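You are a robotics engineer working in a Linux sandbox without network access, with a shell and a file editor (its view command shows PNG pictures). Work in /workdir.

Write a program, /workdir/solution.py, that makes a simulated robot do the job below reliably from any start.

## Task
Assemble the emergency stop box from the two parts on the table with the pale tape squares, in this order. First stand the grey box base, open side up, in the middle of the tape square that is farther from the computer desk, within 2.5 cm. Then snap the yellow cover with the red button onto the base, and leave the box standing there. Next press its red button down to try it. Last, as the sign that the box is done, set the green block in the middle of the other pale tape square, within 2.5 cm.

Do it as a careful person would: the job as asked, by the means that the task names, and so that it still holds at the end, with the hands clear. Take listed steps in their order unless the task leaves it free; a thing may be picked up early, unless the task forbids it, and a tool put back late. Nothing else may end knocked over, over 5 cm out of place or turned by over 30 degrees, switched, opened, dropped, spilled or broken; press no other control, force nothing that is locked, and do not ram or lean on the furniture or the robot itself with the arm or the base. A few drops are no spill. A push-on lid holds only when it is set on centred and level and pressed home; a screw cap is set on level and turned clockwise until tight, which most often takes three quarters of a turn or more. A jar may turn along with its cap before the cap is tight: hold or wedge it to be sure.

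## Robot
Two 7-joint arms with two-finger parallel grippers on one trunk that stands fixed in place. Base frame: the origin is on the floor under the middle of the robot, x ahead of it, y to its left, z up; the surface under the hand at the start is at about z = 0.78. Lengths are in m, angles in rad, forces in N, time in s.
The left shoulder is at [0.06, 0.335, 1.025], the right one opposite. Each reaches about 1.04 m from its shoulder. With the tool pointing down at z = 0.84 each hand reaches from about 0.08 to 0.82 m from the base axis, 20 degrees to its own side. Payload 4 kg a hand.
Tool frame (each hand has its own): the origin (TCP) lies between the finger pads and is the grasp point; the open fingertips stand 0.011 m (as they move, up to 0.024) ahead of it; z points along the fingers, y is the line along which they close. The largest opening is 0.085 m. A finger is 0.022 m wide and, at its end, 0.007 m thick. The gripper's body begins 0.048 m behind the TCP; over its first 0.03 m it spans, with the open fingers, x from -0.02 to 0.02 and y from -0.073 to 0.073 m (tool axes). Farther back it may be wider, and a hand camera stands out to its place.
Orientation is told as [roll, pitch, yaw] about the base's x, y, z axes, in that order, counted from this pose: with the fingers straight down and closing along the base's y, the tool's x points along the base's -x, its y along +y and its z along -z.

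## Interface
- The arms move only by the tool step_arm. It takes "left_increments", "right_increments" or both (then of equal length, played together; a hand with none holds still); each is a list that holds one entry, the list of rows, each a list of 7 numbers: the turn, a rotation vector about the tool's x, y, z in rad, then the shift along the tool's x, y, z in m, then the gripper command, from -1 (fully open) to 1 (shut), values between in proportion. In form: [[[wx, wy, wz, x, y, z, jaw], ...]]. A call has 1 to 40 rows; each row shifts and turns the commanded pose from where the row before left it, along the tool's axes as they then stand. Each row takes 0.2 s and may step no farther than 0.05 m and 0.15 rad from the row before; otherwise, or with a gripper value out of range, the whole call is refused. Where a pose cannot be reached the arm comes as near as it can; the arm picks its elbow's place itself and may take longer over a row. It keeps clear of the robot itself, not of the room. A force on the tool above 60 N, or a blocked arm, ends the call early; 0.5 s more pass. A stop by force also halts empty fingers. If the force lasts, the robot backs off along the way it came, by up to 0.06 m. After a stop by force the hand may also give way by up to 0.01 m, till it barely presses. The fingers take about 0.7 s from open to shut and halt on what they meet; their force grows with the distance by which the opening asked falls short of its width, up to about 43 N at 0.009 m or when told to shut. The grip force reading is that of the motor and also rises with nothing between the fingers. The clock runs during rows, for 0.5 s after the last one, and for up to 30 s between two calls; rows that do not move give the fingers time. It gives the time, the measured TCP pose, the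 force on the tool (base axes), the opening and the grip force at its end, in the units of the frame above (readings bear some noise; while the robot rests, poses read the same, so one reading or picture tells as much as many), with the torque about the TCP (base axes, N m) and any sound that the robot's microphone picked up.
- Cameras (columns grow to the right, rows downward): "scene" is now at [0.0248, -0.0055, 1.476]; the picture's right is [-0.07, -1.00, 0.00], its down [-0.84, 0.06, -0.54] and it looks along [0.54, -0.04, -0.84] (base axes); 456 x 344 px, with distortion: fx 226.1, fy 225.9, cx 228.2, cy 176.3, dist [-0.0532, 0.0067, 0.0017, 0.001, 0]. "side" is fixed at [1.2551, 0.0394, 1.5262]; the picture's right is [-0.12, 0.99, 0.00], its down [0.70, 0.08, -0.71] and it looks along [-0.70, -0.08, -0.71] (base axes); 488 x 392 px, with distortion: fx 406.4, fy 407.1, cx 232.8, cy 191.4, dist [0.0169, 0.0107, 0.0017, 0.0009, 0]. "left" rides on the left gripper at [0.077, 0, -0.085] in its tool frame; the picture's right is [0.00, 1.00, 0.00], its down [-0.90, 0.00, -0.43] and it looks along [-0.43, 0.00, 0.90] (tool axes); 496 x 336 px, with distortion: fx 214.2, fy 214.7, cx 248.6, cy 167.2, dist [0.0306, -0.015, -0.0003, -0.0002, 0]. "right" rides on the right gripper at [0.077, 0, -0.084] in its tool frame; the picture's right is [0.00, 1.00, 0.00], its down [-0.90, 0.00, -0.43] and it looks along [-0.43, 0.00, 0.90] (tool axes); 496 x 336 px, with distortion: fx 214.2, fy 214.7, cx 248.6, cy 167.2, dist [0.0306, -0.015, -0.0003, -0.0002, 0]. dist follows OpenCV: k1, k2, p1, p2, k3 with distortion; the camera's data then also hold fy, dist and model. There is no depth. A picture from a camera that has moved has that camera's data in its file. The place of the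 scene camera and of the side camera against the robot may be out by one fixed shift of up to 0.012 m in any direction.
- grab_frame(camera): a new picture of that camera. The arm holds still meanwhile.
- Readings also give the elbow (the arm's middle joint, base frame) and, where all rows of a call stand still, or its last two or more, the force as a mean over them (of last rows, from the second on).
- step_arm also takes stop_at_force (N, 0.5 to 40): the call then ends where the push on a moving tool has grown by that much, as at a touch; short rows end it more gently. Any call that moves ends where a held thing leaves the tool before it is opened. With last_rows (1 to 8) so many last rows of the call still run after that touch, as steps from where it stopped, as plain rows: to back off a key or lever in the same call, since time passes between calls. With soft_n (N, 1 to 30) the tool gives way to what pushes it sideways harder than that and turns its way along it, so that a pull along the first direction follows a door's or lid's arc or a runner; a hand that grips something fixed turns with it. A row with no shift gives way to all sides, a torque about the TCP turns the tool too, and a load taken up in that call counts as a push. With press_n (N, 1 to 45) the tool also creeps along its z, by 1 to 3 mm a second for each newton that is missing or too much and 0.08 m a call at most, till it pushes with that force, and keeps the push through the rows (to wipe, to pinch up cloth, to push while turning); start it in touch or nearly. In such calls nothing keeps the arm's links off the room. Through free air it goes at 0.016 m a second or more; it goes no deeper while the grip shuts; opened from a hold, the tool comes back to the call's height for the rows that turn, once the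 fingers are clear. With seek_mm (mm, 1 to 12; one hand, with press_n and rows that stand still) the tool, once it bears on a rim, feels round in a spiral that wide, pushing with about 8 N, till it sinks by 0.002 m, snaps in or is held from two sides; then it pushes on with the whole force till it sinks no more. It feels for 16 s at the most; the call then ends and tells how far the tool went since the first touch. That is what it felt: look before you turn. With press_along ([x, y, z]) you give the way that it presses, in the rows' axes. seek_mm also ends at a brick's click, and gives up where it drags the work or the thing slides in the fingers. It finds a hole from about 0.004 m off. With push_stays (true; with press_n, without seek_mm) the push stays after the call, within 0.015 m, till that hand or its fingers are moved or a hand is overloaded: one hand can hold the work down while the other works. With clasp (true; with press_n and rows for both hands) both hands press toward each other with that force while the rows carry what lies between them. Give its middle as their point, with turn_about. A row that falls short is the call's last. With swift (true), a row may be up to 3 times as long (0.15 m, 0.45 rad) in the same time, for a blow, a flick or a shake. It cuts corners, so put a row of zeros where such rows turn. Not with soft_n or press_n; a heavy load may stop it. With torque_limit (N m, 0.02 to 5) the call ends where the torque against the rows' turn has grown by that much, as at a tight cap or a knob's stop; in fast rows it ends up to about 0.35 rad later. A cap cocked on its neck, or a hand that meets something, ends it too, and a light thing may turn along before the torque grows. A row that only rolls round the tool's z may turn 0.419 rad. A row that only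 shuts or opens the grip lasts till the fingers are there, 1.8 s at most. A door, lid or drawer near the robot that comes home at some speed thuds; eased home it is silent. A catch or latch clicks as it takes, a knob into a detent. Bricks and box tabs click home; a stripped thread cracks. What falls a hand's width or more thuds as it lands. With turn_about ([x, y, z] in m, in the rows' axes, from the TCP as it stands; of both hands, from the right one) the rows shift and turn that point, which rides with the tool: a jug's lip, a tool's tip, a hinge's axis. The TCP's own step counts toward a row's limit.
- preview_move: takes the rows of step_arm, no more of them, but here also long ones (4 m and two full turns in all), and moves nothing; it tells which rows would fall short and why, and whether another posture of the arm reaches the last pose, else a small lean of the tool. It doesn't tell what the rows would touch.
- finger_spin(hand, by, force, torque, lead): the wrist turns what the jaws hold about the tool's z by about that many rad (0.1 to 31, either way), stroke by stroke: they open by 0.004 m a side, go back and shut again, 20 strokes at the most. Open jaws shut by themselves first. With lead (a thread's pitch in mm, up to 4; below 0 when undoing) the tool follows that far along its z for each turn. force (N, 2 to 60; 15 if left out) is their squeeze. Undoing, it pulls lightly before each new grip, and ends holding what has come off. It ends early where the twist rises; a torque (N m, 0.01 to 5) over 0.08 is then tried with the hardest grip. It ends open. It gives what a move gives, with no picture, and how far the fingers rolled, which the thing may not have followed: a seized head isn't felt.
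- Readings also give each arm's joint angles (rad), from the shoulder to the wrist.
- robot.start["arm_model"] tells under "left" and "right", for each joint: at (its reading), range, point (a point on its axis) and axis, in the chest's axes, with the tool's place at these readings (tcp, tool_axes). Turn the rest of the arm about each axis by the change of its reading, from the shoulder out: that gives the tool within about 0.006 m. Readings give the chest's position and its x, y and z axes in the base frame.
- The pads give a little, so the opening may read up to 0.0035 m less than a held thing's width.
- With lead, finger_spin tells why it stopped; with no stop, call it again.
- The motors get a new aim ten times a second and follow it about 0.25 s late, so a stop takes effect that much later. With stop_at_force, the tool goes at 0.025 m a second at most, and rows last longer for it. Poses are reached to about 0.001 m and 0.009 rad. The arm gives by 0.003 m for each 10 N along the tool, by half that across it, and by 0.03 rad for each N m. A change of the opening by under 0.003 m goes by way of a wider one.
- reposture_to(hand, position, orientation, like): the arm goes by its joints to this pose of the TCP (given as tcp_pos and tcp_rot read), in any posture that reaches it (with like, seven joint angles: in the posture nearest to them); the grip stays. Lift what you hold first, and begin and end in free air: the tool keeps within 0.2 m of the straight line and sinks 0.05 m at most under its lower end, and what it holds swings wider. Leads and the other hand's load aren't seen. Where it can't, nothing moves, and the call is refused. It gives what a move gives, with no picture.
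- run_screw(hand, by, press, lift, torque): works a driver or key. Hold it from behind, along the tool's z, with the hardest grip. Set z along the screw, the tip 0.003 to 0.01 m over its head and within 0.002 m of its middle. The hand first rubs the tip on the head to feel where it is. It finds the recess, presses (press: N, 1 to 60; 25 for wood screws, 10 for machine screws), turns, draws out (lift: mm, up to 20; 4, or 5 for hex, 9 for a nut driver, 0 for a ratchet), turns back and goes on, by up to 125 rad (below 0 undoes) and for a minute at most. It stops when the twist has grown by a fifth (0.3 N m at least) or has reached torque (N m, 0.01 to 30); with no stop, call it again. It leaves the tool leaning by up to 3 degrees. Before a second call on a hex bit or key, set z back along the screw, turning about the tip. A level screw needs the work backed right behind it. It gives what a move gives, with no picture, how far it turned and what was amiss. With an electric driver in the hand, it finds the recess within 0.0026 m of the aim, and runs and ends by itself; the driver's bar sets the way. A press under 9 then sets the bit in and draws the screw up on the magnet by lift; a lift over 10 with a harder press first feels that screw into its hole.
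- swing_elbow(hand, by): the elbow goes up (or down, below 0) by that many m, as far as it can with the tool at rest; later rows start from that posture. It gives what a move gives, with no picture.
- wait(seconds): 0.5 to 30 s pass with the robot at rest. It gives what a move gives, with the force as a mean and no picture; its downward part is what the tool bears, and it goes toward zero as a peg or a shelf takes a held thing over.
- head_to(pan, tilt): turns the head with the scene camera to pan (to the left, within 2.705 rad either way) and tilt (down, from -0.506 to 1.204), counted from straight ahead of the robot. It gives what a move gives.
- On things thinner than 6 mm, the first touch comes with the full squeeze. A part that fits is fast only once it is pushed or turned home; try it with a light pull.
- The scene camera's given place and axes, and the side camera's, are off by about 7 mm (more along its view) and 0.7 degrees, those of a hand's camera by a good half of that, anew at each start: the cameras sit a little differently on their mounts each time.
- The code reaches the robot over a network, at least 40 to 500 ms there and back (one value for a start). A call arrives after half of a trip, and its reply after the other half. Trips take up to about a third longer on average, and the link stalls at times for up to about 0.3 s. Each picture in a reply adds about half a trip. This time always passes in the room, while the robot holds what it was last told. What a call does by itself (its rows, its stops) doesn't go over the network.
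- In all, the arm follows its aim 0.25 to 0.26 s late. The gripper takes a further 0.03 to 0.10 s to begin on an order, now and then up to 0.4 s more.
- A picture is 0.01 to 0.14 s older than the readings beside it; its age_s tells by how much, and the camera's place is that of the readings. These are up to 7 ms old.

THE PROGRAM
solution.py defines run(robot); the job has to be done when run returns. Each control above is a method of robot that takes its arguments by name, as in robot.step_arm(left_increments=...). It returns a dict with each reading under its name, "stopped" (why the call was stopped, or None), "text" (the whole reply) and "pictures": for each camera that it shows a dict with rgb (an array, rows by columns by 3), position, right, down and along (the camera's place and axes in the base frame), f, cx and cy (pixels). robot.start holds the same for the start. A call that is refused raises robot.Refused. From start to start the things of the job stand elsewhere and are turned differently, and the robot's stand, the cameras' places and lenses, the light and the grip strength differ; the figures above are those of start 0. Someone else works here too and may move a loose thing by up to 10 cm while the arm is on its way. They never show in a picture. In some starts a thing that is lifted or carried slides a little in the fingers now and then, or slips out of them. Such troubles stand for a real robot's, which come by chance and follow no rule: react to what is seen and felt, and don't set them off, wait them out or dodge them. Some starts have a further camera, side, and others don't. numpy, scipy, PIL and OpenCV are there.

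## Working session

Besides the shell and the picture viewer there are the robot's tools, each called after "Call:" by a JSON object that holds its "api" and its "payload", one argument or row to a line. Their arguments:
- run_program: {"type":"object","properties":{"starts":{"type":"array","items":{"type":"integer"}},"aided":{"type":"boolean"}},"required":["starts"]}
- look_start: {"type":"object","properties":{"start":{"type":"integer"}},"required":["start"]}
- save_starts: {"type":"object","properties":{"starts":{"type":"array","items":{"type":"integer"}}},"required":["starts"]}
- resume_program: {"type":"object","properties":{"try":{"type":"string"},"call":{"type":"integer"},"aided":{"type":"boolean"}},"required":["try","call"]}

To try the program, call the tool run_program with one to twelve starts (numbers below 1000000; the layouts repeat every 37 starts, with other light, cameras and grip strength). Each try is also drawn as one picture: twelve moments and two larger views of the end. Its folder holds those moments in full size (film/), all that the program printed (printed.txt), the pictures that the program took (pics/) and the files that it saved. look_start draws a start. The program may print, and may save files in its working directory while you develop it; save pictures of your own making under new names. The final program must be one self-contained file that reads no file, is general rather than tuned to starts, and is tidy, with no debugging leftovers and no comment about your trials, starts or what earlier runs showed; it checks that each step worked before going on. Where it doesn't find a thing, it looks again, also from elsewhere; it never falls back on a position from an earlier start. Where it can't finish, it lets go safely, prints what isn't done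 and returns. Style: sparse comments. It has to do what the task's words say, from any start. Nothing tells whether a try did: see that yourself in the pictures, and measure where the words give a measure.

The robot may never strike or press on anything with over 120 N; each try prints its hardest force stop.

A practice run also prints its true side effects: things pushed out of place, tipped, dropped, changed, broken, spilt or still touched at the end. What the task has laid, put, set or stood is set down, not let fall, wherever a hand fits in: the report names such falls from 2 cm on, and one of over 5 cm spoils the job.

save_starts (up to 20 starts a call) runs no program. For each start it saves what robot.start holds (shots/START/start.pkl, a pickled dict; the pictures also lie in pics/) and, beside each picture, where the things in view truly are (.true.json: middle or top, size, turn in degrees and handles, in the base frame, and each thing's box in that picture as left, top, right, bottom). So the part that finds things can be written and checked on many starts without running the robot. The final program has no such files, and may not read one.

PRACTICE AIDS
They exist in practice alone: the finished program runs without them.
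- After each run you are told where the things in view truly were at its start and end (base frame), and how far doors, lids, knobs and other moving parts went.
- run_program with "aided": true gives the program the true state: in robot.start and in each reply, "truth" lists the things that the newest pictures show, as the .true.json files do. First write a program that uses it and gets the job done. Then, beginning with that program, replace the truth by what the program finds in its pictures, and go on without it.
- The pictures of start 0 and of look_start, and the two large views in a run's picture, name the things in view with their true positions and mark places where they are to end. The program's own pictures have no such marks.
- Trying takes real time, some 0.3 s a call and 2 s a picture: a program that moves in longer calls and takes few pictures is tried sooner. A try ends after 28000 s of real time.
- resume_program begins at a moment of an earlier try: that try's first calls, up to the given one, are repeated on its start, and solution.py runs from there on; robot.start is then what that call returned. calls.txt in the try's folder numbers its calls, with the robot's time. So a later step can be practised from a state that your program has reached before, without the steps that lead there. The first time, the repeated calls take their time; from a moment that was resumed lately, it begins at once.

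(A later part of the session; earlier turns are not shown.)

View /workdir/dev/m1.png

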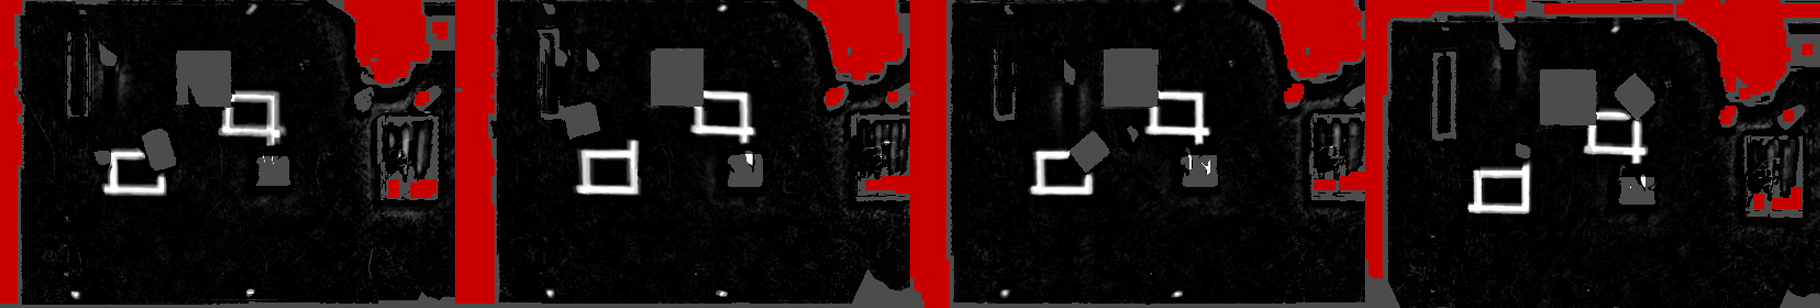

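```bash
cd /workdir; ls; ls src dev runs; cat src/a_vision.py
```

```text
dev
pics
runs
shots
solution.py
src
start0
dev:
col.py
geo.npy
geo.py
lib0.py
m1.png
m2.png
m3.png
mont.py
summ.py
t1.py
tv.py

runs:
003_start0
004_start0
005_start0
006_start0
007_start0
008_start0
009_start10
009_start3
009_start6
009_start9

src:
a_vision.py
"""Assemble the emergency stop box, try its button, and set the green block as the sign."""
import itertools
from dataclasses import dataclass

import cv2
import numpy as np
from scipy import ndimage
from scipy.optimize import least_squares
from scipy.spatial.transform import Rotation

TABLE = 0.78
AREA = (0.30, 1.14, -0.62, 0.62)
RIM = 0.019
UP = np.array([0.0, 0.0, 1.0])
FINGERS_DOWN = np.diag([-1.0, 1.0, -1.0])
WIDE_OPEN = 0.085


# Geometry. Poses are 4 x 4 matrices; a thing's origin is the middle of its foot.

def frame(position=(0, 0, 0), rotation=np.eye(3)):
    pose = np.eye(4)
    pose[:3, :3], pose[:3, 3] = rotation, position
    return pose


def twist(v):
    return frame(v[:3], cv2.Rodrigues(np.array(v[3:], float))[0])


def on_table(x, y, yaw):
    return twist([x, y, TABLE, 0, 0, yaw])


def apply(pose, points):
    return points @ pose[:3, :3].T + pose[:3, 3]


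def yaw_of(pose):
    return np.arctan2(pose[1, 0], pose[0, 0])


def wrap(angle, period=2 * np.pi):
    return (angle + period / 2) % period - period / 2


def heading(angle):
    return np.array([np.cos(angle), np.sin(angle), 0.0])


def apart(a, b):
    return float(np.hypot(a[0] - b[0], a[1] - b[1]))


def climb(score, x, steps, levels):
    """Pattern search for a local maximum."""
    x, steps = np.array(x, float), np.array(steps, float)
    best = score(x)
    for _ in range(levels):
        for _ in range(12):
            before = best
            for move in np.vstack([np.diag(steps), -np.diag(steps)]):
                value = score(x + move)
                if value > best:
                    x, best = x + move, value
            if best == before:
                break
        steps /= 2
    return x, best


# The things: convex coloured parts, and four screw holes as fine marks.

def cuboid(a, b, low, high, bevel=0.0):
    corners = [(a - bevel, b), (a, b - bevel)]
    return np.array([(i * x, j * y, z) for x, y in corners for i in (-1, 1) for j in (-1, 1) for z in (low, high)])


def circle(radius, z):
    t = np.linspace(0, 2 * np.pi, 16, endpoint=False)
    return np.c_[radius * np.cos(t), radius * np.sin(t), np.full(16, z)]


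def arch(y):
    t = np.linspace(0, np.pi, 9)
    return np.c_[0.025 * np.cos(t), np.full(9, y), RIM + 0.025 * np.sin(t)]


def screw_holes(z):
    return np.array([(i * 0.0283, j * 0.0392, z) for i in (-1, 1) for j in (-1, 1)])


@dataclass(eq=False)
class Shape:
    name: str
    parts: list
    solids: list  # upright boxes: half width, half length, height
    period: float
    marks: np.ndarray = None

    @property
    def middle(self):
        return self.solids[0][2] / 2


def cover_shape(name, z):
    parts = [("yellow", cuboid(0.038, 0.049, z, z + 0.038, 0.003)),
             ("red", np.vstack([circle(0.016, z + 0.044), circle(0.02, z + 0.081), circle(0.017, z + 0.084)]))]
    if z:
        parts.insert(0, ("grey", cuboid(0.038, 0.049, 0, z, 0.003)))
    return Shape(name, parts, [(0.038, 0.049, z + 0.042), (0.02, 0.02, z + 0.084)], np.pi, screw_holes(z + 0.041))


BASE = Shape("base", [("grey", cuboid(0.038, 0.049, 0, RIM, 0.003)), ("grey", arch(0.049)), ("grey", arch(-0.049))],
             [(0.038, 0.049, 0.044)], np.pi, screw_holes(RIM))
COVER = cover_shape("cover", 0.0)
BOX = cover_shape("box", RIM)
BLOCK = Shape("green block", [("green", cuboid(0.0175, 0.0175, 0, 0.035))], [(0.0175, 0.0175, 0.035)], np.pi / 2)
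TOWER = Shape("tower", [("tower", cuboid(0.0175, 0.0175, 0.035, 0.175))], [(0.023, 0.023, 0.18)], np.pi / 2)
BUTTON_TOP = RIM + 0.084


def hand_spheres(opening):
    """The gripper, its camera and the wrist in the tool's frame: x, y, z, radius."""
    half = opening / 2
    finger = [(half + 0.002, 0.008, 0.012), (half + 0.007, -0.012, 0.015), (half + 0.012, -0.035, 0.02),
              (0.034 + half / 2, -0.06, 0.022), (0.036, -0.085, 0.026)]
    rest = [(0, 0, -0.085, 0.04), (0, 0, -0.125, 0.045), (0.07, 0, -0.097, 0.035),
            (0.055, 0.025, -0.165, 0.033), (0.055, -0.025, -0.165, 0.033)]
    rest += [(0, 0, z, 0.05) for z in (-0.17, -0.215, -0.26, -0.31)]
    return np.array([(0, s * y, z, r) for y, z, r in finger for s in (-1, 1)] + rest)


# Seeing

def grow(mask, pixels):
    return cv2.dilate(mask.astype(np.uint8), np.ones((2 * pixels + 1,) * 2, np.uint8)) > 0


class View:
    """A hand camera's picture, with its colours told against that of the table."""

    def __init__(self, picture, hand):
        self.hand, self.tool = hand, hand.tool
        self.rgb = picture["rgb"].astype(np.float32)
        self.focal = np.array([picture["f"], picture.get("fy", picture["f"])])
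        self.centre = np.array([picture["cx"], picture["cy"]])
        self.dist = picture.get("dist", np.zeros(5))
        smooth = cv2.GaussianBlur(self.rgb, (0, 0), 0.7) + 4
        r, g, b = np.moveaxis(smooth, 2, 0)
        brown = (r > 1.15 * b) & (r < 1.9 * b) & (g > 0.72 * r) & (g < r) & (r > 60)
        wood = np.median(smooth[brown], axis=0) if brown.any() else np.array([165, 145, 120])
        red, light, blue = np.moveaxis(np.log(smooth / wood), 2, 0)
        gr, br = light - red, blue - red
        self.tint = np.dstack([gr, br, light]).astype(np.float32)
        neutral = (gr > 0.03) & (gr < 0.42) & (br > 0.17) & (br < 0.65) & (br > gr)
        self.hidden = grow(self.gripper_zone() & (light < -0.3) & (neutral | (light < -1.2) & (br > -0.2)), 2)
        self.bare = (abs(gr) < 0.14) & (br > -0.25) & (br <= 0.17) & (light > -1.2)
        self.paper = neutral & (light > 0.25)
        reds = (gr < -0.28) & (br > gr - 0.9)
        self.masks = {"grey": neutral & ~self.paper,
                      "yellow": (br < -0.3) & (gr > -0.22) & (gr < 0.22),
                      "red": reds,
                      "green": (gr > 0.25) & (br < gr - 0.15),
                      "tower": reds | (br > 0.7) & (br > gr + 0.3)}
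        self.weights = {}

    @property
    def pose(self):
        return self.tool @ self.hand.mount

    def gripper_zone(self):
        rows, columns = np.indices(self.rgb.shape[:2])
        rays = np.dstack([(np.dstack([columns, rows]) - self.centre) / self.focal, np.ones(rows.shape)])
        rays /= np.linalg.norm(rays, axis=2, keepdims=True)
        spheres = hand_spheres(self.hand.opening)[:11]
        centres = apply(np.linalg.inv(self.hand.mount), spheres[:, :3])
        along = rays @ centres.T
        return (((centres ** 2).sum(1) - along ** 2 < (spheres[:, 3] + 0.008) ** 2) & (along > 0)).any(axis=2)

    def weight(self, colour):
        """For each pixel, how much it speaks for or against a thing of this colour."""
        if colour not in self.weights:
            against = self.bare | self.paper & (colour != "yellow")
            weight = np.where(self.masks[colour], 1.0, np.where(against, -1.0, -0.3))
            self.weights[colour] = np.where(self.hidden, 0, weight).astype(np.float32)
        return self.weights[colour]

    def project(self, points, pose=None):
        pose = self.pose if pose is None else pose
        local = (points - pose[:3, 3]) @ pose[:3, :3]
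        xy = np.clip(local[..., :2] / np.maximum(local[..., 2:], 0.01), -1.6, 1.6)
        x, y = xy[..., 0], xy[..., 1]
        k1, k2, p1, p2, k3 = self.dist
        r = x * x + y * y
        radial = 1 + r * (k1 + r * (k2 + r * k3))
        return np.stack([x * radial + 2 * p1 * x * y + p2 * (r + 2 * x * x),
                         y * radial + p1 * (r + 2 * y * y) + 2 * p2 * x * y], -1) * self.focal + self.centre

    def sample(self, image, points, outside=0):
        pixels = self.project(points).astype(np.float32)
        return cv2.remap(image.astype(np.float32), pixels, None, cv2.INTER_LINEAR, borderValue=outside)

    def draw(self, shape, pose, margin=0):
        """The shape's parts as labels in a window of the picture, and its full area in pixels."""
        camera = np.linalg.inv(pose) @ self.pose
        hulls = [cv2.convexHull(self.project(points, camera).astype(np.float32))[:, 0] for _, points in shape.parts]
        corners = np.vstack(hulls)
        size = self.rgb.shape[1::-1]
        low = np.clip(corners.min(0) - margin - 1, 0, size).astype(int)
        high = np.clip(corners.max(0) + margin + 2, 0, size).astype(int)
        labels = np.zeros((high - low)[::-1], np.uint8)
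        for number, hull in enumerate(hulls, 1):
            if labels.size:
                cv2.fillConvexPoly(labels, np.round((hull - low) * 16).astype(np.int32), number, shift=4)
        return labels, np.s_[low[1]:high[1], low[0]:high[0]], cv2.contourArea(cv2.convexHull(corners))

    def support(self, shape, pose):
        labels, window, _ = self.draw(shape, pose)
        return sum(self.weight(colour)[window][labels == number].sum()
                   for number, (colour, _) in enumerate(shape.parts, 1))

    def overlap(self, shape, pose):
        """Pixels that agree with the shape, pixels that agree or disagree, and the share in sight."""
        labels, window, area = self.draw(shape, pose, 14)
        if not labels.any():
            return 0, 0, 0.0
        seen, inside = ~self.hidden[window], labels > 0
        around = grow(inside, int(np.clip(0.2 * area ** 0.5, 3, 14))) & ~inside
        agree = sum((self.masks[colour][window] & seen & (labels == number)).sum()
                    for number, (colour, _) in enumerate(shape.parts, 1))
        spill = np.any([self.masks[colour][window] for colour, _ in shape.parts], axis=0) & around & seen
        return agree, (inside & seen).sum() + spill.sum(), min(1.0, (inside & seen).sum() / max(area, 1))


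def table_grid(step, z=0.0):
    x, y = np.meshgrid(np.arange(AREA[0], AREA[1], step), np.arange(AREA[2], AREA[3], step), indexing="ij")
    return np.dstack([x, y, np.full(x.shape, TABLE + z)])


def peaks(score, size, count, least):
    found = np.argwhere((score == ndimage.maximum_filter(score, size)) & (score > least))
    chosen = []
    for cell in sorted(found, key=lambda cell: -score[tuple(cell)]):
        if len(chosen) < count and all(abs(cell - other).max() > size / 2 for other in chosen):
            chosen.append(cell)
    return [tuple(cell) for cell in chosen]


def match(views, shape, pose):
    """How well the shape's outline fits there, from 0 to 1."""
    agree, total, share = np.array([view.overlap(shape, pose) for view in views]).T
    return float((share * agree / np.maximum(total, 1)).sum() / max(share.sum(), 0.6))


def fit_outline(views, shape, xy):
    views = [view for view in views if view.overlap(shape, on_table(*xy, 0))[2] > 0.2]
    if not views:
        return on_table(*xy, 0), 0.0
    areas = [max(view.draw(shape, on_table(*xy, 0))[2], 1) for view in views]

    def score(x):
        pose = on_table(*x)
        return sum(view.support(shape, pose) / area for view, area in zip(views, areas))

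    rough = [climb(score, [*xy, yaw], [0.008, 0.008, 0.2], 2) for yaw in np.arange(0, shape.period - 0.01, np.pi / 4)]
    x, _ = climb(score, max(rough, key=lambda result: result[1])[0], [0.002, 0.002, 0.08], 3)
    return on_table(*x), match(views, shape, on_table(*x))


def find(views, shape, near=None, within=0.2):
    """The pose of a thing that stands on the table, or None."""
    colours = {colour for colour, _ in shape.parts}
    grid = table_grid(0.005, shape.middle)
    seen = sum(view.sample(~view.hidden, grid) for view in views)
    hits = sum(view.sample(np.any([view.masks[c] for c in colours], axis=0) & ~view.hidden, grid) for view in views)
    size = shape.solids[0][0] / 0.005
    share = hits / np.maximum(seen, 1)
    score = ndimage.gaussian_filter(share, 0.5 * size) - ndimage.gaussian_filter(share, 1.5 * size)
    if near is not None:
        score[np.linalg.norm(grid[..., :2] - near[:2], axis=2) > within] = 0
    fits = [fit_outline(views, shape, grid[cell][:2]) for cell in peaks(score, int(3 * size), 5, 0.12)]
    pose, quality = max(fits, key=lambda fit: fit[1], default=(None, 0))
    return pose if quality > 0.55 else None


def find_marks(view, shape, poses):
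    """The screw holes nearest to the best of the poses: their numbers and pixels."""
    guess = poses[len(poses) // 2]
    depth = apply(np.linalg.inv(view.pose) @ guess, shape.marks)[:, 2].mean()
    millimetre = 2 * view.focal[0] * 0.001 / depth
    reach = int(np.ceil((4.6 if shape is BASE else 3.6) * millimetre)) + 2
    radius = np.hypot(*np.mgrid[-reach:reach + 1, -reach:reach + 1]) / millimetre
    pattern = (radius > 1.7) * np.where((radius > 4.2) & (shape is BASE), 0.3, 1.0)
    pattern = cv2.GaussianBlur(pattern.astype(np.float32), (0, 0), 1.6)
    image = view.rgb.mean(axis=2) if shape is BASE else view.rgb[..., 0]
    image = cv2.resize(cv2.GaussianBlur(image, (0, 0), 0.5), None, fx=2, fy=2, interpolation=cv2.INTER_CUBIC)
    response = np.pad(cv2.matchTemplate(image, pattern, cv2.TM_CCOEFF_NORMED), reach)
    expected = 2 * view.project(np.einsum("nij,mj->nmi", poses[:, :3, :3], shape.marks) + poses[:, None, :3, 3]) + 0.5
    values = ndimage.map_coordinates(ndimage.maximum_filter(response, 3), [expected[..., 1], expected[..., 0]], order=1)
    numbers, pixels = [], []
    slack = int(1.5 * millimetre) + 2
    for number, (u, v) in enumerate(np.round(expected[(np.maximum(values, 0) ** 2).sum(1).argmax()]).astype(int)):
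        if min(u, v, image.shape[1] - 1 - u, image.shape[0] - 1 - v) <= slack + 1:
            continue
        patch = response[v - slack:v + slack + 1, u - slack:u + slack + 1]
        v, u = np.add(np.unravel_index(patch.argmax(), patch.shape), (v - slack, u - slack))
        lines = response[v, u - 1:u + 2], response[v - 1:v + 2, u]
        if response[v, u] > 0.5 and all(mid > max(low, high) for low, mid, high in lines):
            offset = [0.5 * (low - high) / (low + high - 2 * mid) for low, mid, high in lines]
            numbers.append(number)
            pixels.append((np.add((u, v), offset) - 0.5) / 2)
    return numbers, np.array(pixels)


def fit_marks(view, shape, pose, pivot, spans, least=3):
    """Refine a pose by the screw holes, within spans of shift and turn about the pivot's axes."""
    spans = np.array(spans, float)
    inside = np.linalg.inv(pivot) @ pose
    steps = [np.linspace(-s, s, 2 * int(s / unit) + 1) if s > 1.5 * unit else [0]
             for s, unit in zip(spans, [0.001] * 3 + [0.025] * 3)]
    moves = np.array(list(itertools.product(*steps)))
    poses = np.tile(np.eye(4), (len(moves), 1, 1))
    poses[:, :3, :3], poses[:, :3, 3] = Rotation.from_rotvec(moves[:, 3:]).as_matrix(), moves[:, :3]
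    numbers, pixels = find_marks(view, shape, pivot @ poses @ inside)
    while len(numbers) >= least:
        def errors(v):
            missed = view.project(apply(pivot @ twist(v * spans) @ inside, shape.marks[numbers])) - pixels
            return np.r_[missed.ravel(), 0.4 * v]

        result = least_squares(errors, np.zeros(6))
        missed = np.linalg.norm(result.fun[:-6].reshape(-1, 2), axis=1)
        if missed.max() < 1.2 and abs(result.x).max() < 3:
            return pivot @ twist(result.x * spans) @ inside, (view, shape.marks[numbers], pixels)
        del numbers[missed.argmax()]
        pixels = np.delete(pixels, missed.argmax(), axis=0)
    return None, None


def fit_standing(view, shape, pose, span=0.008, least=3):
    slack = (0.0005 if view.hand.calibrated else 0.0014)
    pose, sighting = fit_marks(view, shape, pose, pose, [span, span, slack, 0.004, 0.004, 25 * span], least)
    return (None, None) if pose is None else (on_table(pose[0, 3], pose[1, 3], yaw_of(pose)), sighting)


def fit_held(view, shape, grip):
    """The pose in the tool's frame of a thing that may have slid between the pads, or None."""
    def placed(x):
        return view.tool @ twist([x[0], 0, x[1], 0, x[2], 0]) @ grip

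    area = view.draw(shape, placed([0, 0, 0]))[2]
    x, _ = max((climb(lambda x: view.support(shape, placed(x)) / area - 0.1 * x[2] ** 2 - 20 * (x[0] ** 2 + x[1] ** 2),
                      [0, 0, turn], [0.004, 0.004, 0.1], 4) for turn in (0, -0.3, 0.3)), key=lambda result: result[1])
    if shape.marks is not None:
        for start in (x, [0, 0, 0]):
            pivot = placed(start) @ frame(shape.marks.mean(0)) @ frame(rotation=(placed(start)[:3, :3].T @ view.tool[:3, :3]))
            pose, _ = fit_marks(view, shape, placed(start), pivot, [0.008, 0.0012, 0.008, 0.008, 0.2, 0.015])
            if pose is not None:
                return np.linalg.inv(view.tool) @ pose
    return np.linalg.inv(view.tool) @ placed(x) if match([view], shape, placed(x)) > 0.5 else None


def fit_mount(mount, pose, sightings):
    """The camera's true place on the hand from several sightings of one thing, and the error left in pixels."""
    scale = np.array([0.004] * 3 + [0.007] * 3 + [0.02, 0.02, 0.001, 0.002, 0.002, 0.2])

    def errors(v):
        camera, thing = mount @ twist((v * scale)[:6]), pose @ twist((v * scale)[6:])
        missed = [view.project(apply(thing, points), view.tool @ camera) - pixels for view, points, pixels in sightings]
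        return np.r_[np.vstack(missed).ravel(), 0.4 * v]

    result = least_squares(errors, np.zeros(12))
    return mount @ twist((result.x * scale)[:6]), float(np.sqrt(np.mean(result.fun[:-12] ** 2)))


def tape_map(views, step):
    """Seen from above: 1 on pale tape, 0 on bare wood, 0.3 where the table is covered."""
    grid = table_grid(step)
    total, count = np.zeros(grid.shape[:2]), np.zeros(grid.shape[:2])
    for view in views:
        clear = view.sample(~grow(~view.bare | view.hidden, 1), grid) > 0.9
        tint = view.sample(view.tint, grid)
        wood = (clear & (tint[..., 0] + tint[..., 1] < 0.1)).astype(np.float32)
        around = cv2.GaussianBlur(np.dstack([tint * wood[..., None], wood]), (0, 0), 0.025 / step)
        paler = (tint - around[..., :3] / np.maximum(around[..., 3:], 0.01)) / (0.06, 0.09, 0.16)
        weight = clear / np.linalg.norm(grid - view.pose[:3, 3], axis=2) ** 2
        total += weight * np.clip(np.minimum(paler.mean(axis=2), 2 * paler.min(axis=2)), 0, 1)
        count += weight
    return (total + 0.03) / (count + 0.1)


def find_squares(views):
    """The pale tape squares as x, y and yaw."""
    step = 0.003
    tape = ndimage.gaussian_filter(tape_map(views, step), 0.7).astype(np.float32)
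    along = np.linspace(-1, 1, 13)
    sides = np.array([[(s, t) for t in along] for s in (-1, 1)] + [[(t, s) for t in along] for s in (-1, 1)])

    def score(x):
        outlines = np.array([sides * (x[3:] + offset) for offset in (0, -0.016, 0.016)])
        cells = (outlines @ twist([0, 0, 0, 0, 0, x[2]])[:2, :2].T + x[:2] - (AREA[0], AREA[2])) / step
        on, inner, outer = ndimage.map_coordinates(tape, np.moveaxis(cells, -1, 0), order=1).mean(axis=2)
        ridge = on - (inner + outer) / 2
        return 0.7 * ridge.mean() + 0.3 * ridge.min() - 30 * np.maximum(abs(x[3:] - 0.052) - 0.02, 0).sum()

    ring = ndimage.gaussian_filter(tape, 0.035 / step) - 0.6 * ndimage.gaussian_filter(tape, 0.015 / step)
    ring = ndimage.gaussian_filter(ring - 0.4 * ndimage.gaussian_filter(tape, 0.09 / step), 2)
    grid, fits = table_grid(step), []
    for cell in peaks(ring, 15, 10, 0.02):
        fits.append(max((climb(score, [*grid[cell][:2], yaw, 0.043, 0.057], [0.01, 0.01, 0.16, 0.008, 0.008], 4)
                         for yaw in np.arange(8) * np.pi / 8), key=lambda fit: fit[1]))
    squares = []
    for x, quality in sorted(fits, key=lambda fit: -fit[1]):
        if quality > 0.4 and all(apart(x, other) > 0.1 for other in squares):
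            squares.append(x[:3])
    return squares[:2]


def find_clutter(views, known):
    """For each centimetre of the table, how far it is to anything that is not wood, tape, paper or a known thing."""
    grid = table_grid(0.01)
    seen, free = np.zeros(grid.shape[:2]), np.zeros(grid.shape[:2])
    for view in views:
        clear = view.bare | view.paper
        open_view = ~view.hidden
        for shape, pose in known:
            labels, window, _ = view.draw(shape, pose, 5)
            if labels.size:
                open_view[window] &= ~grow(labels, 5)
        seen += view.sample(open_view, grid) > 0.9
        free += view.sample(open_view & clear, grid) > 0.4
    taken = (seen > 0) & (free < 0.3 * seen)
    for _, pose in known:
        taken &= np.linalg.norm(grid[..., :2] - pose[:2, 3], axis=2) > 0.05
    taken = ndimage.binary_opening(taken, np.ones((3, 3)))
    return ndimage.distance_transform_edt(~taken) * 0.01 if taken.any() else np.ones(taken.shape)


def find_screen(picture):
    """Where a lit computer screen with a black frame stands, or None."""
    rgb = cv2.GaussianBlur(picture["rgb"].astype(np.float32), (0, 0), 0.8) + 4
    plain = (np.ptp(rgb, axis=2) < 0.2 * rgb.mean(axis=2)) & (rgb.mean(axis=2) > 90)
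    red, green, blue = np.moveaxis(rgb / np.median(rgb[plain], axis=0), 2, 0)
    lit = (blue > 1.25 * red) & (green > 1.12 * red) & (blue > 1.05 * green) & (blue > 0.6)
    count, labels = cv2.connectedComponents(grow(lit, 2).astype(np.uint8))
    best, place = 80, None
    for number in range(1, count):
        rows, columns = np.nonzero(lit & (labels == number))
        if len(rows) < best:
            continue
        hull = np.zeros(lit.shape, np.uint8)
        cv2.fillConvexPoly(hull, cv2.convexHull(np.c_[columns, rows].astype(np.int32)), 1)
        black = (np.maximum(green, blue) < 0.35)[grow(hull, 5) & ~grow(hull, 1)].mean()
        if black > 0.25 and len(rows) > 0.4 * hull.sum() and len(rows) * black > best:
            ray = (picture["along"] + picture["right"] * (columns.mean() - picture["cx"]) / picture["f"]
                   + picture["down"] * (rows.mean() - picture["cy"]) / picture["f"])
            ray = ray / np.linalg.norm(ray)
            distance = (picture["position"][2] - TABLE - 0.25) / max(-ray[2], 0.25)
            best, place = len(rows) * black, picture["position"] + ray * distance
    return place
```

```bash
cd /workdir; cat dev/lib0.py; cat dev/tv.py; cat solution.py; cat dev/mont.py
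```

```text
import numpy as np, pickle, math
from scipy.spatial.transform import Rotation as Rot
R0=np.diag([-1.,1,-1])
def rv(v): return Rot.from_rotvec(v).as_matrix()
def Rz(a): return rv([0,0,a])
def Ry(a): return rv([0,a,0])
def toR(rpy): return Rot.from_euler('xyz',rpy).as_matrix()@R0
def torpy(R): return Rot.from_matrix(R@R0.T).as_euler('xyz')
class B:
    def __init__(s,robot):
        s.r=robot;s.last=robot.start;s.jaw={'left':-1,'right':-1};s.log=[]
    def pose(s,h): return np.array(s.last[h+'_tcp_pos']),toR(s.last[h+'_tcp_rot'])
    def rows(s,h,way,jaw=None,step=0.04,ang=0.14):
        p,R=s.pose(h);rows=[]
        if jaw is not None:s.jaw[h]=jaw
        for q,Q in way:
            q=np.array(q,float)
            w=Rot.from_matrix(R.T@Q).as_rotvec()
            n=max(1,int(math.ceil(max(np.linalg.norm(q-p)/step,np.linalg.norm(w)/ang))))
            d=(q-p)/n
            for i in range(n):
                rows.append([*map(float,w/n),*map(float,R.T@d),float(s.jaw[h])]);R=R@rv(w/n)
            p=q
        return rows
    def go(s,h,way,jaw=None,step=0.04,ang=0.14,**k):
        rows=s.rows(h,way,jaw,step,ang)
        for i in range(0,len(rows),40):
            s.last=s.r.step_arm(**{h+'_increments':[rows[i:i+40]]},**k)
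            if s.last['stopped']:print('STOP',s.last['stopped']);break
        p,R=s.pose(h)
        print(h,'err',np.round((p-way[-1][0])*1000,1),np.round(Rot.from_matrix(R@way[-1][1].T).as_rotvec(),3),'t',s.last['time_s'],'q',s.last[h+'_joint angles'],'F',s.last[h+'_wrist_force'],list(s.last.get('pictures',{})))
        return s.last
    def grip(s,h,jaw):
        s.jaw[h]=jaw
        s.last=s.r.step_arm(**{h+'_increments':[[[0,0,0,0,0,0,jaw]]]})
        print('grip',s.last[h+'_width'],s.last[h+'_grasp_force'],s.last[h+'_wrist_force'],s.last['time_s'])
    def snap(s,c,tag=''):
        d=s.r.grab_frame(camera=c);s.log.append((tag,c,d,{k:v for k,v in s.last.items() if k!='pictures'}));return d
    def save(s,n='log.pkl'): pickle.dump(s.log,open(n,'wb'))
def truth(d):
    return {t['name']:t for t in (d['truth']['things'] if isinstance(d['truth'],dict) else d['truth'])}
def tool(az,lean): return Rz(az+np.pi)@Ry(lean)@R0
def info(b,h,tag):
    d=b.last
    t=d['text'].split('\n')
    extra=[l for l in t if not any(l.startswith(k) for k in('time_s','left_','right_','chest','head pan','truth')) and 'joints allow' not in l]
    print(tag,d['time_s'],d[h+'_tcp_pos'],d[h+'_tcp_rot'],'F',d[h+'_wrist_force'],'T',d[h+'_torque'],'w',d[h+'_width'],d['stopped'],[e[:300] for e in extra])
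def settle(b,h,p,Q):
    for i in range(3):
        q,R=b.pose(h)
        if np.linalg.norm(q-p)<0.0007:break
        b.last=b.r.step_arm(**{h+'_increments':[b.rows(h,[(p,Q)])]})
def show(b,tag,c='right'):
    T=truth(b.snap(c,tag))
    print(tag,[(n[-6:],t['centre'],t.get('yaw'),t.get('tilt'),t.get('now')) for n,t in T.items() if n in('switch box base','switch box cover','red stop button')])
    return T
import sys,pickle,glob,json,time
sys.path[:0]=['src','dev']
from a_vision import *
from mont import mont
np.set_printoptions(precision=1,suppress=True,linewidth=170)
def toolpose(d,h): return frame(d[h+'_tcp_pos'],Rotation.from_euler('xyz',d[h+'_tcp_rot']).as_matrix()@FINGERS_DOWN)
class H:
    calibrated=False
    def __init__(s,d,h,p):
        s.mount=np.linalg.inv(toolpose(d,h))@frame(p['position'],np.c_[p['right'],p['down'],p['along']])
def mkview(hands,d,h,p):
    if h not in hands:hands[h]=H(d,h,p)
    hands[h].tool=toolpose(d,h);hands[h].opening=d[h+'_width']
    return View(p,hands[h])
N={BASE:'switch box base',COVER:'switch box cover',BLOCK:'green wooden block',TOWER:'blue wooden block'}
def err(sh,pose,T):
    if pose is None:return None
    if N[sh] not in T:return pose[:2,3]*1000
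    t=T[N[sh]];return np.r_[(pose[:2,3]-t['centre'][:2])*1000,np.degrees(wrap(yaw_of(pose)-np.radians(t['yaw']),sh.period))]
if __name__=='__main__':
    ims=[]
    for f in sorted(glob.glob('runs/009*/log.pkl')):
        L=pickle.load(open(f,'rb'));T=L[-1];hands={};t0=time.time()
        V=[(l[0],mkview(hands,l[3],l[1],l[2]['pictures'][l[1]])) for l in L[:-1] if l[1]!='scene']
        S=[v for t,v in V if t in('start','near','far')]
        print(f,round(time.time()-t0,1));K=[]
        for sh in N:
            t0=time.time();p=find(S,sh);print('  ',sh.name,err(sh,p,T),p is not None and round(match(S,sh,p),2),round(time.time()-t0,1))
            if p is not None:K.append((sh,p))
        t0=time.time();sq=find_squares(S);print('  sq',[min(((q[:2]-T[n]['top'][:2])*1000 for n in('near tape square','far tape square')),key=np.linalg.norm) for q in sq],round(time.time()-t0,1))
        cl=find_clutter(S,K)
        tm=tape_map(S,0.003);im=np.dstack([tm*255]*3).astype(np.uint8);im[cv2.resize(cl,tm.shape[::-1],interpolation=0)==0]=(0,0,200);ims.append(im[::-1,::-1].copy())
        print('  screen',[find_screen(l[2]['pictures']['scene']) for l in L[:-1] if l[1]=='scene'])
        for tag,sh in(('cover',COVER),('base',BASE),('block',BLOCK)):
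            sg=[]
            for t,v in V:
                if t==tag:
                    p=find([v],sh,np.array(T[N[sh]]['centre']));q,s=fit_standing(v,sh,p) if sh.marks is not None and p is not None else (None,None)
                    print('    ',tag,err(sh,p,T),p is not None and round(match([v],sh,p),2),err(sh,q,T),s and len(s[1]))
                    if s:
                        if sg and abs(wrap(yaw_of(q)-yaw_of(q0)))>1.5:s=(s[0],s[1]*[-1,-1,1],s[2])
                        if not sg:q0=q
                        sg.append(s)
            if len(sg)>1:
                h=sg[0][0].hand;m,e=fit_mount(h.mount,q0,sg);d=np.linalg.inv(h.mount)@m;h.mount=m;h.calibrated=True
                print('     mount',d[:3,3]*1000,cv2.Rodrigues(d[:3,:3])[0].ravel()*1000,round(e,2),[err(sh,fit_standing(s[0],sh,q0)[0],T) for s in sg])
    mont(ims,'dev/m1.png',4,1.1)
import numpy as np, pickle, math
from scipy.spatial.transform import Rotation as Rot
R0=np.diag([-1.,1,-1])
def rv(v): return Rot.from_rotvec(v).as_matrix()
def Rz(a): return rv([0,0,a])
def Ry(a): return rv([0,a,0])
def toR(rpy): return Rot.from_euler('xyz',rpy).as_matrix()@R0
def torpy(R): return Rot.from_matrix(R@R0.T).as_euler('xyz')
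class B:
    def __init__(s,robot):
        s.r=robot;s.last=robot.start;s.jaw={'left':-1,'right':-1};s.log=[]
    def pose(s,h): return np.array(s.last[h+'_tcp_pos']),toR(s.last[h+'_tcp_rot'])
    def rows(s,h,way,jaw=None,step=0.04,ang=0.14):
        p,R=s.pose(h);rows=[]
        if jaw is not None:s.jaw[h]=jaw
        for q,Q in way:
            q=np.array(q,float)
            w=Rot.from_matrix(R.T@Q).as_rotvec()
            n=max(1,int(math.ceil(max(np.linalg.norm(q-p)/step,np.linalg.norm(w)/ang))))
            d=(q-p)/n
            for i in range(n):
                rows.append([*map(float,w/n),*map(float,R.T@d),float(s.jaw[h])]);R=R@rv(w/n)
            p=q
        return rows
    def go(s,h,way,jaw=None,step=0.04,ang=0.14,**k):
        rows=s.rows(h,way,jaw,step,ang)
        for i in range(0,len(rows),40):
            s.last=s.r.step_arm(**{h+'_increments':[rows[i:i+40]]},**k)
            if s.last['stopped']:print('STOP',s.last['stopped']);break
        p,R=s.pose(h)
        print(h,'err',np.round((p-way[-1][0])*1000,1),np.round(Rot.from_matrix(R@way[-1][1].T).as_rotvec(),3),'t',s.last['time_s'],'q',s.last[h+'_joint angles'],'F',s.last[h+'_wrist_force'],list(s.last.get('pictures',{})))
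        return s.last
    def grip(s,h,jaw):
        s.jaw[h]=jaw
        s.last=s.r.step_arm(**{h+'_increments':[[[0,0,0,0,0,0,jaw]]]})
        print('grip',s.last[h+'_width'],s.last[h+'_grasp_force'],s.last[h+'_wrist_force'],s.last['time_s'])
    def snap(s,c,tag=''):
        d=s.r.grab_frame(camera=c);s.log.append((tag,c,d,{k:v for k,v in s.last.items() if k!='pictures'}));return d
    def save(s,n='log.pkl'): pickle.dump(s.log,open(n,'wb'))
def truth(d):
    return {t['name']:t for t in (d['truth']['things'] if isinstance(d['truth'],dict) else d['truth'])}
def tool(az,lean): return Rz(az+np.pi)@Ry(lean)@R0
def info(b,h,tag):
    d=b.last
    t=d['text'].split('\n')
    extra=[l for l in t if not any(l.startswith(k) for k in('time_s','left_','right_','chest','head pan','truth')) and 'joints allow' not in l]
    print(tag,d['time_s'],d[h+'_tcp_pos'],d[h+'_tcp_rot'],'F',d[h+'_wrist_force'],'T',d[h+'_torque'],'w',d[h+'_width'],d['stopped'],[e[:300] for e in extra])
def settle(b,h,p,Q):
    for i in range(3):
        q,R=b.pose(h)
        if np.linalg.norm(q-p)<0.0007:break
        b.last=b.r.step_arm(**{h+'_increments':[b.rows(h,[(p,Q)])]})
def show(b,tag,c='right'):
    T=truth(b.snap(c,tag))
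    print(tag,[(n[-6:],t['centre'],t.get('yaw'),t.get('tilt'),t.get('now')) for n,t in T.items() if n in('switch box base','switch box cover','red stop button')])
    return T
def run(robot):
    b=B(robot);az={'left':-np.pi,'right':np.pi};ln={'left':0,'right':0}
    T=truth(robot.start)
    def mv(h,p,a,l):
        q,R=b.pose(h);n=int(max(np.linalg.norm(p-q)/0.04,abs(a-az[h])/0.12,abs(l-ln[h])/0.08))+1
        way=[(q+(np.array(p)-q)*t,tool(az[h]+(a-az[h])*t,ln[h]+(l-ln[h])*t)) for t in np.arange(1,n+1)/n]
        b.go(h,way,step=0.05,ang=0.149);az[h]=a;ln[h]=l
    def snap(c,tag):
        d=b.snap(c,tag);T.update(truth(d))
    for c in ('left','right','scene'): snap(c,'start')
    for h,s in(('left',1),('right',-1)):
        mv(h,np.array([0.45,0.26*s,1.10]),0,0.65);b.last=robot.wait(seconds=0.5);snap(h,'near')
    for pan in(-0.8,0,0.8):
        b.last=robot.head_to(pan=pan,tilt=0.55);snap('scene',f'pan{pan}')
    b.last=robot.head_to(pan=0,tilt=0.8)
    for h,s in(('left',1),('right',-1)):
        mv(h,np.array([0.68,0.22 if s>0 else -0.12,1.08]),0,0.75);b.last=robot.wait(seconds=0.5);snap(h,'far')
        mv(h,np.array([0.36,0.45*s,1.12]),0,0.3)
    snap('scene','parked')
    def look(h,c,a,l,d,tag):
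        Q=tool(a,l);p=c-Q@np.array([-0.43,0,0.9])*d-Q@np.array([0.077,0,-0.085])
        mv(h,p,a,l);b.last=robot.wait(seconds=0.5);snap(h,tag)
    c=np.array(T['switch box cover']['centre'])
    for a,l,d in((0,0.5,0.26),(0.8,0.3,0.22),(1.57,0.5,0.21)): look('right',c,a,l,d,'cover')
    mv('right',np.array([0.36,-0.45,1.12]),0,0.3)
    c=np.array(T['switch box base']['centre'])
    if c[0]<0.76:
        for a,l,d in((0,0.5,0.26),(-0.8,0.5,0.19)): look('left',c,a,l,d,'base')
    c=np.array(T['green wooden block']['centre'])
    p,R=b.pose('left');mv('left',np.array([*p[:2],1.02]),0,0.6)
    look('left',c,-0.2,0.8,0.36,'block')
    b.log.append(T);b.save()
import sys,cv2,numpy as np
def mont(files,out,cols=3,scale=1.0,labels=None):
    ims=[cv2.imread(f) if isinstance(f,str) else f for f in files]
    ims=[cv2.resize(i,None,fx=scale,fy=scale,interpolation=cv2.INTER_CUBIC) for i in ims]
    h=max(i.shape[0] for i in ims);w=max(i.shape[1] for i in ims)
    rows=(len(ims)+cols-1)//cols
    M=np.zeros((rows*h,cols*w,3),np.uint8)
    for k,i in enumerate(ims):
        r,c=divmod(k,cols);M[r*h:r*h+i.shape[0],c*w:c*w+i.shape[1]]=i
        if labels: cv2.putText(M,str(labels[k]),(c*w+4,r*h+16),0,0.5,(255,0,255),1)
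    cv2.imwrite(out,M)
if __name__=='__main__':
    mont(sys.argv[4:],sys.argv[1],int(sys.argv[2]),float(sys.argv[3]),[f[-28:] for f in sys.argv[4:]])
```

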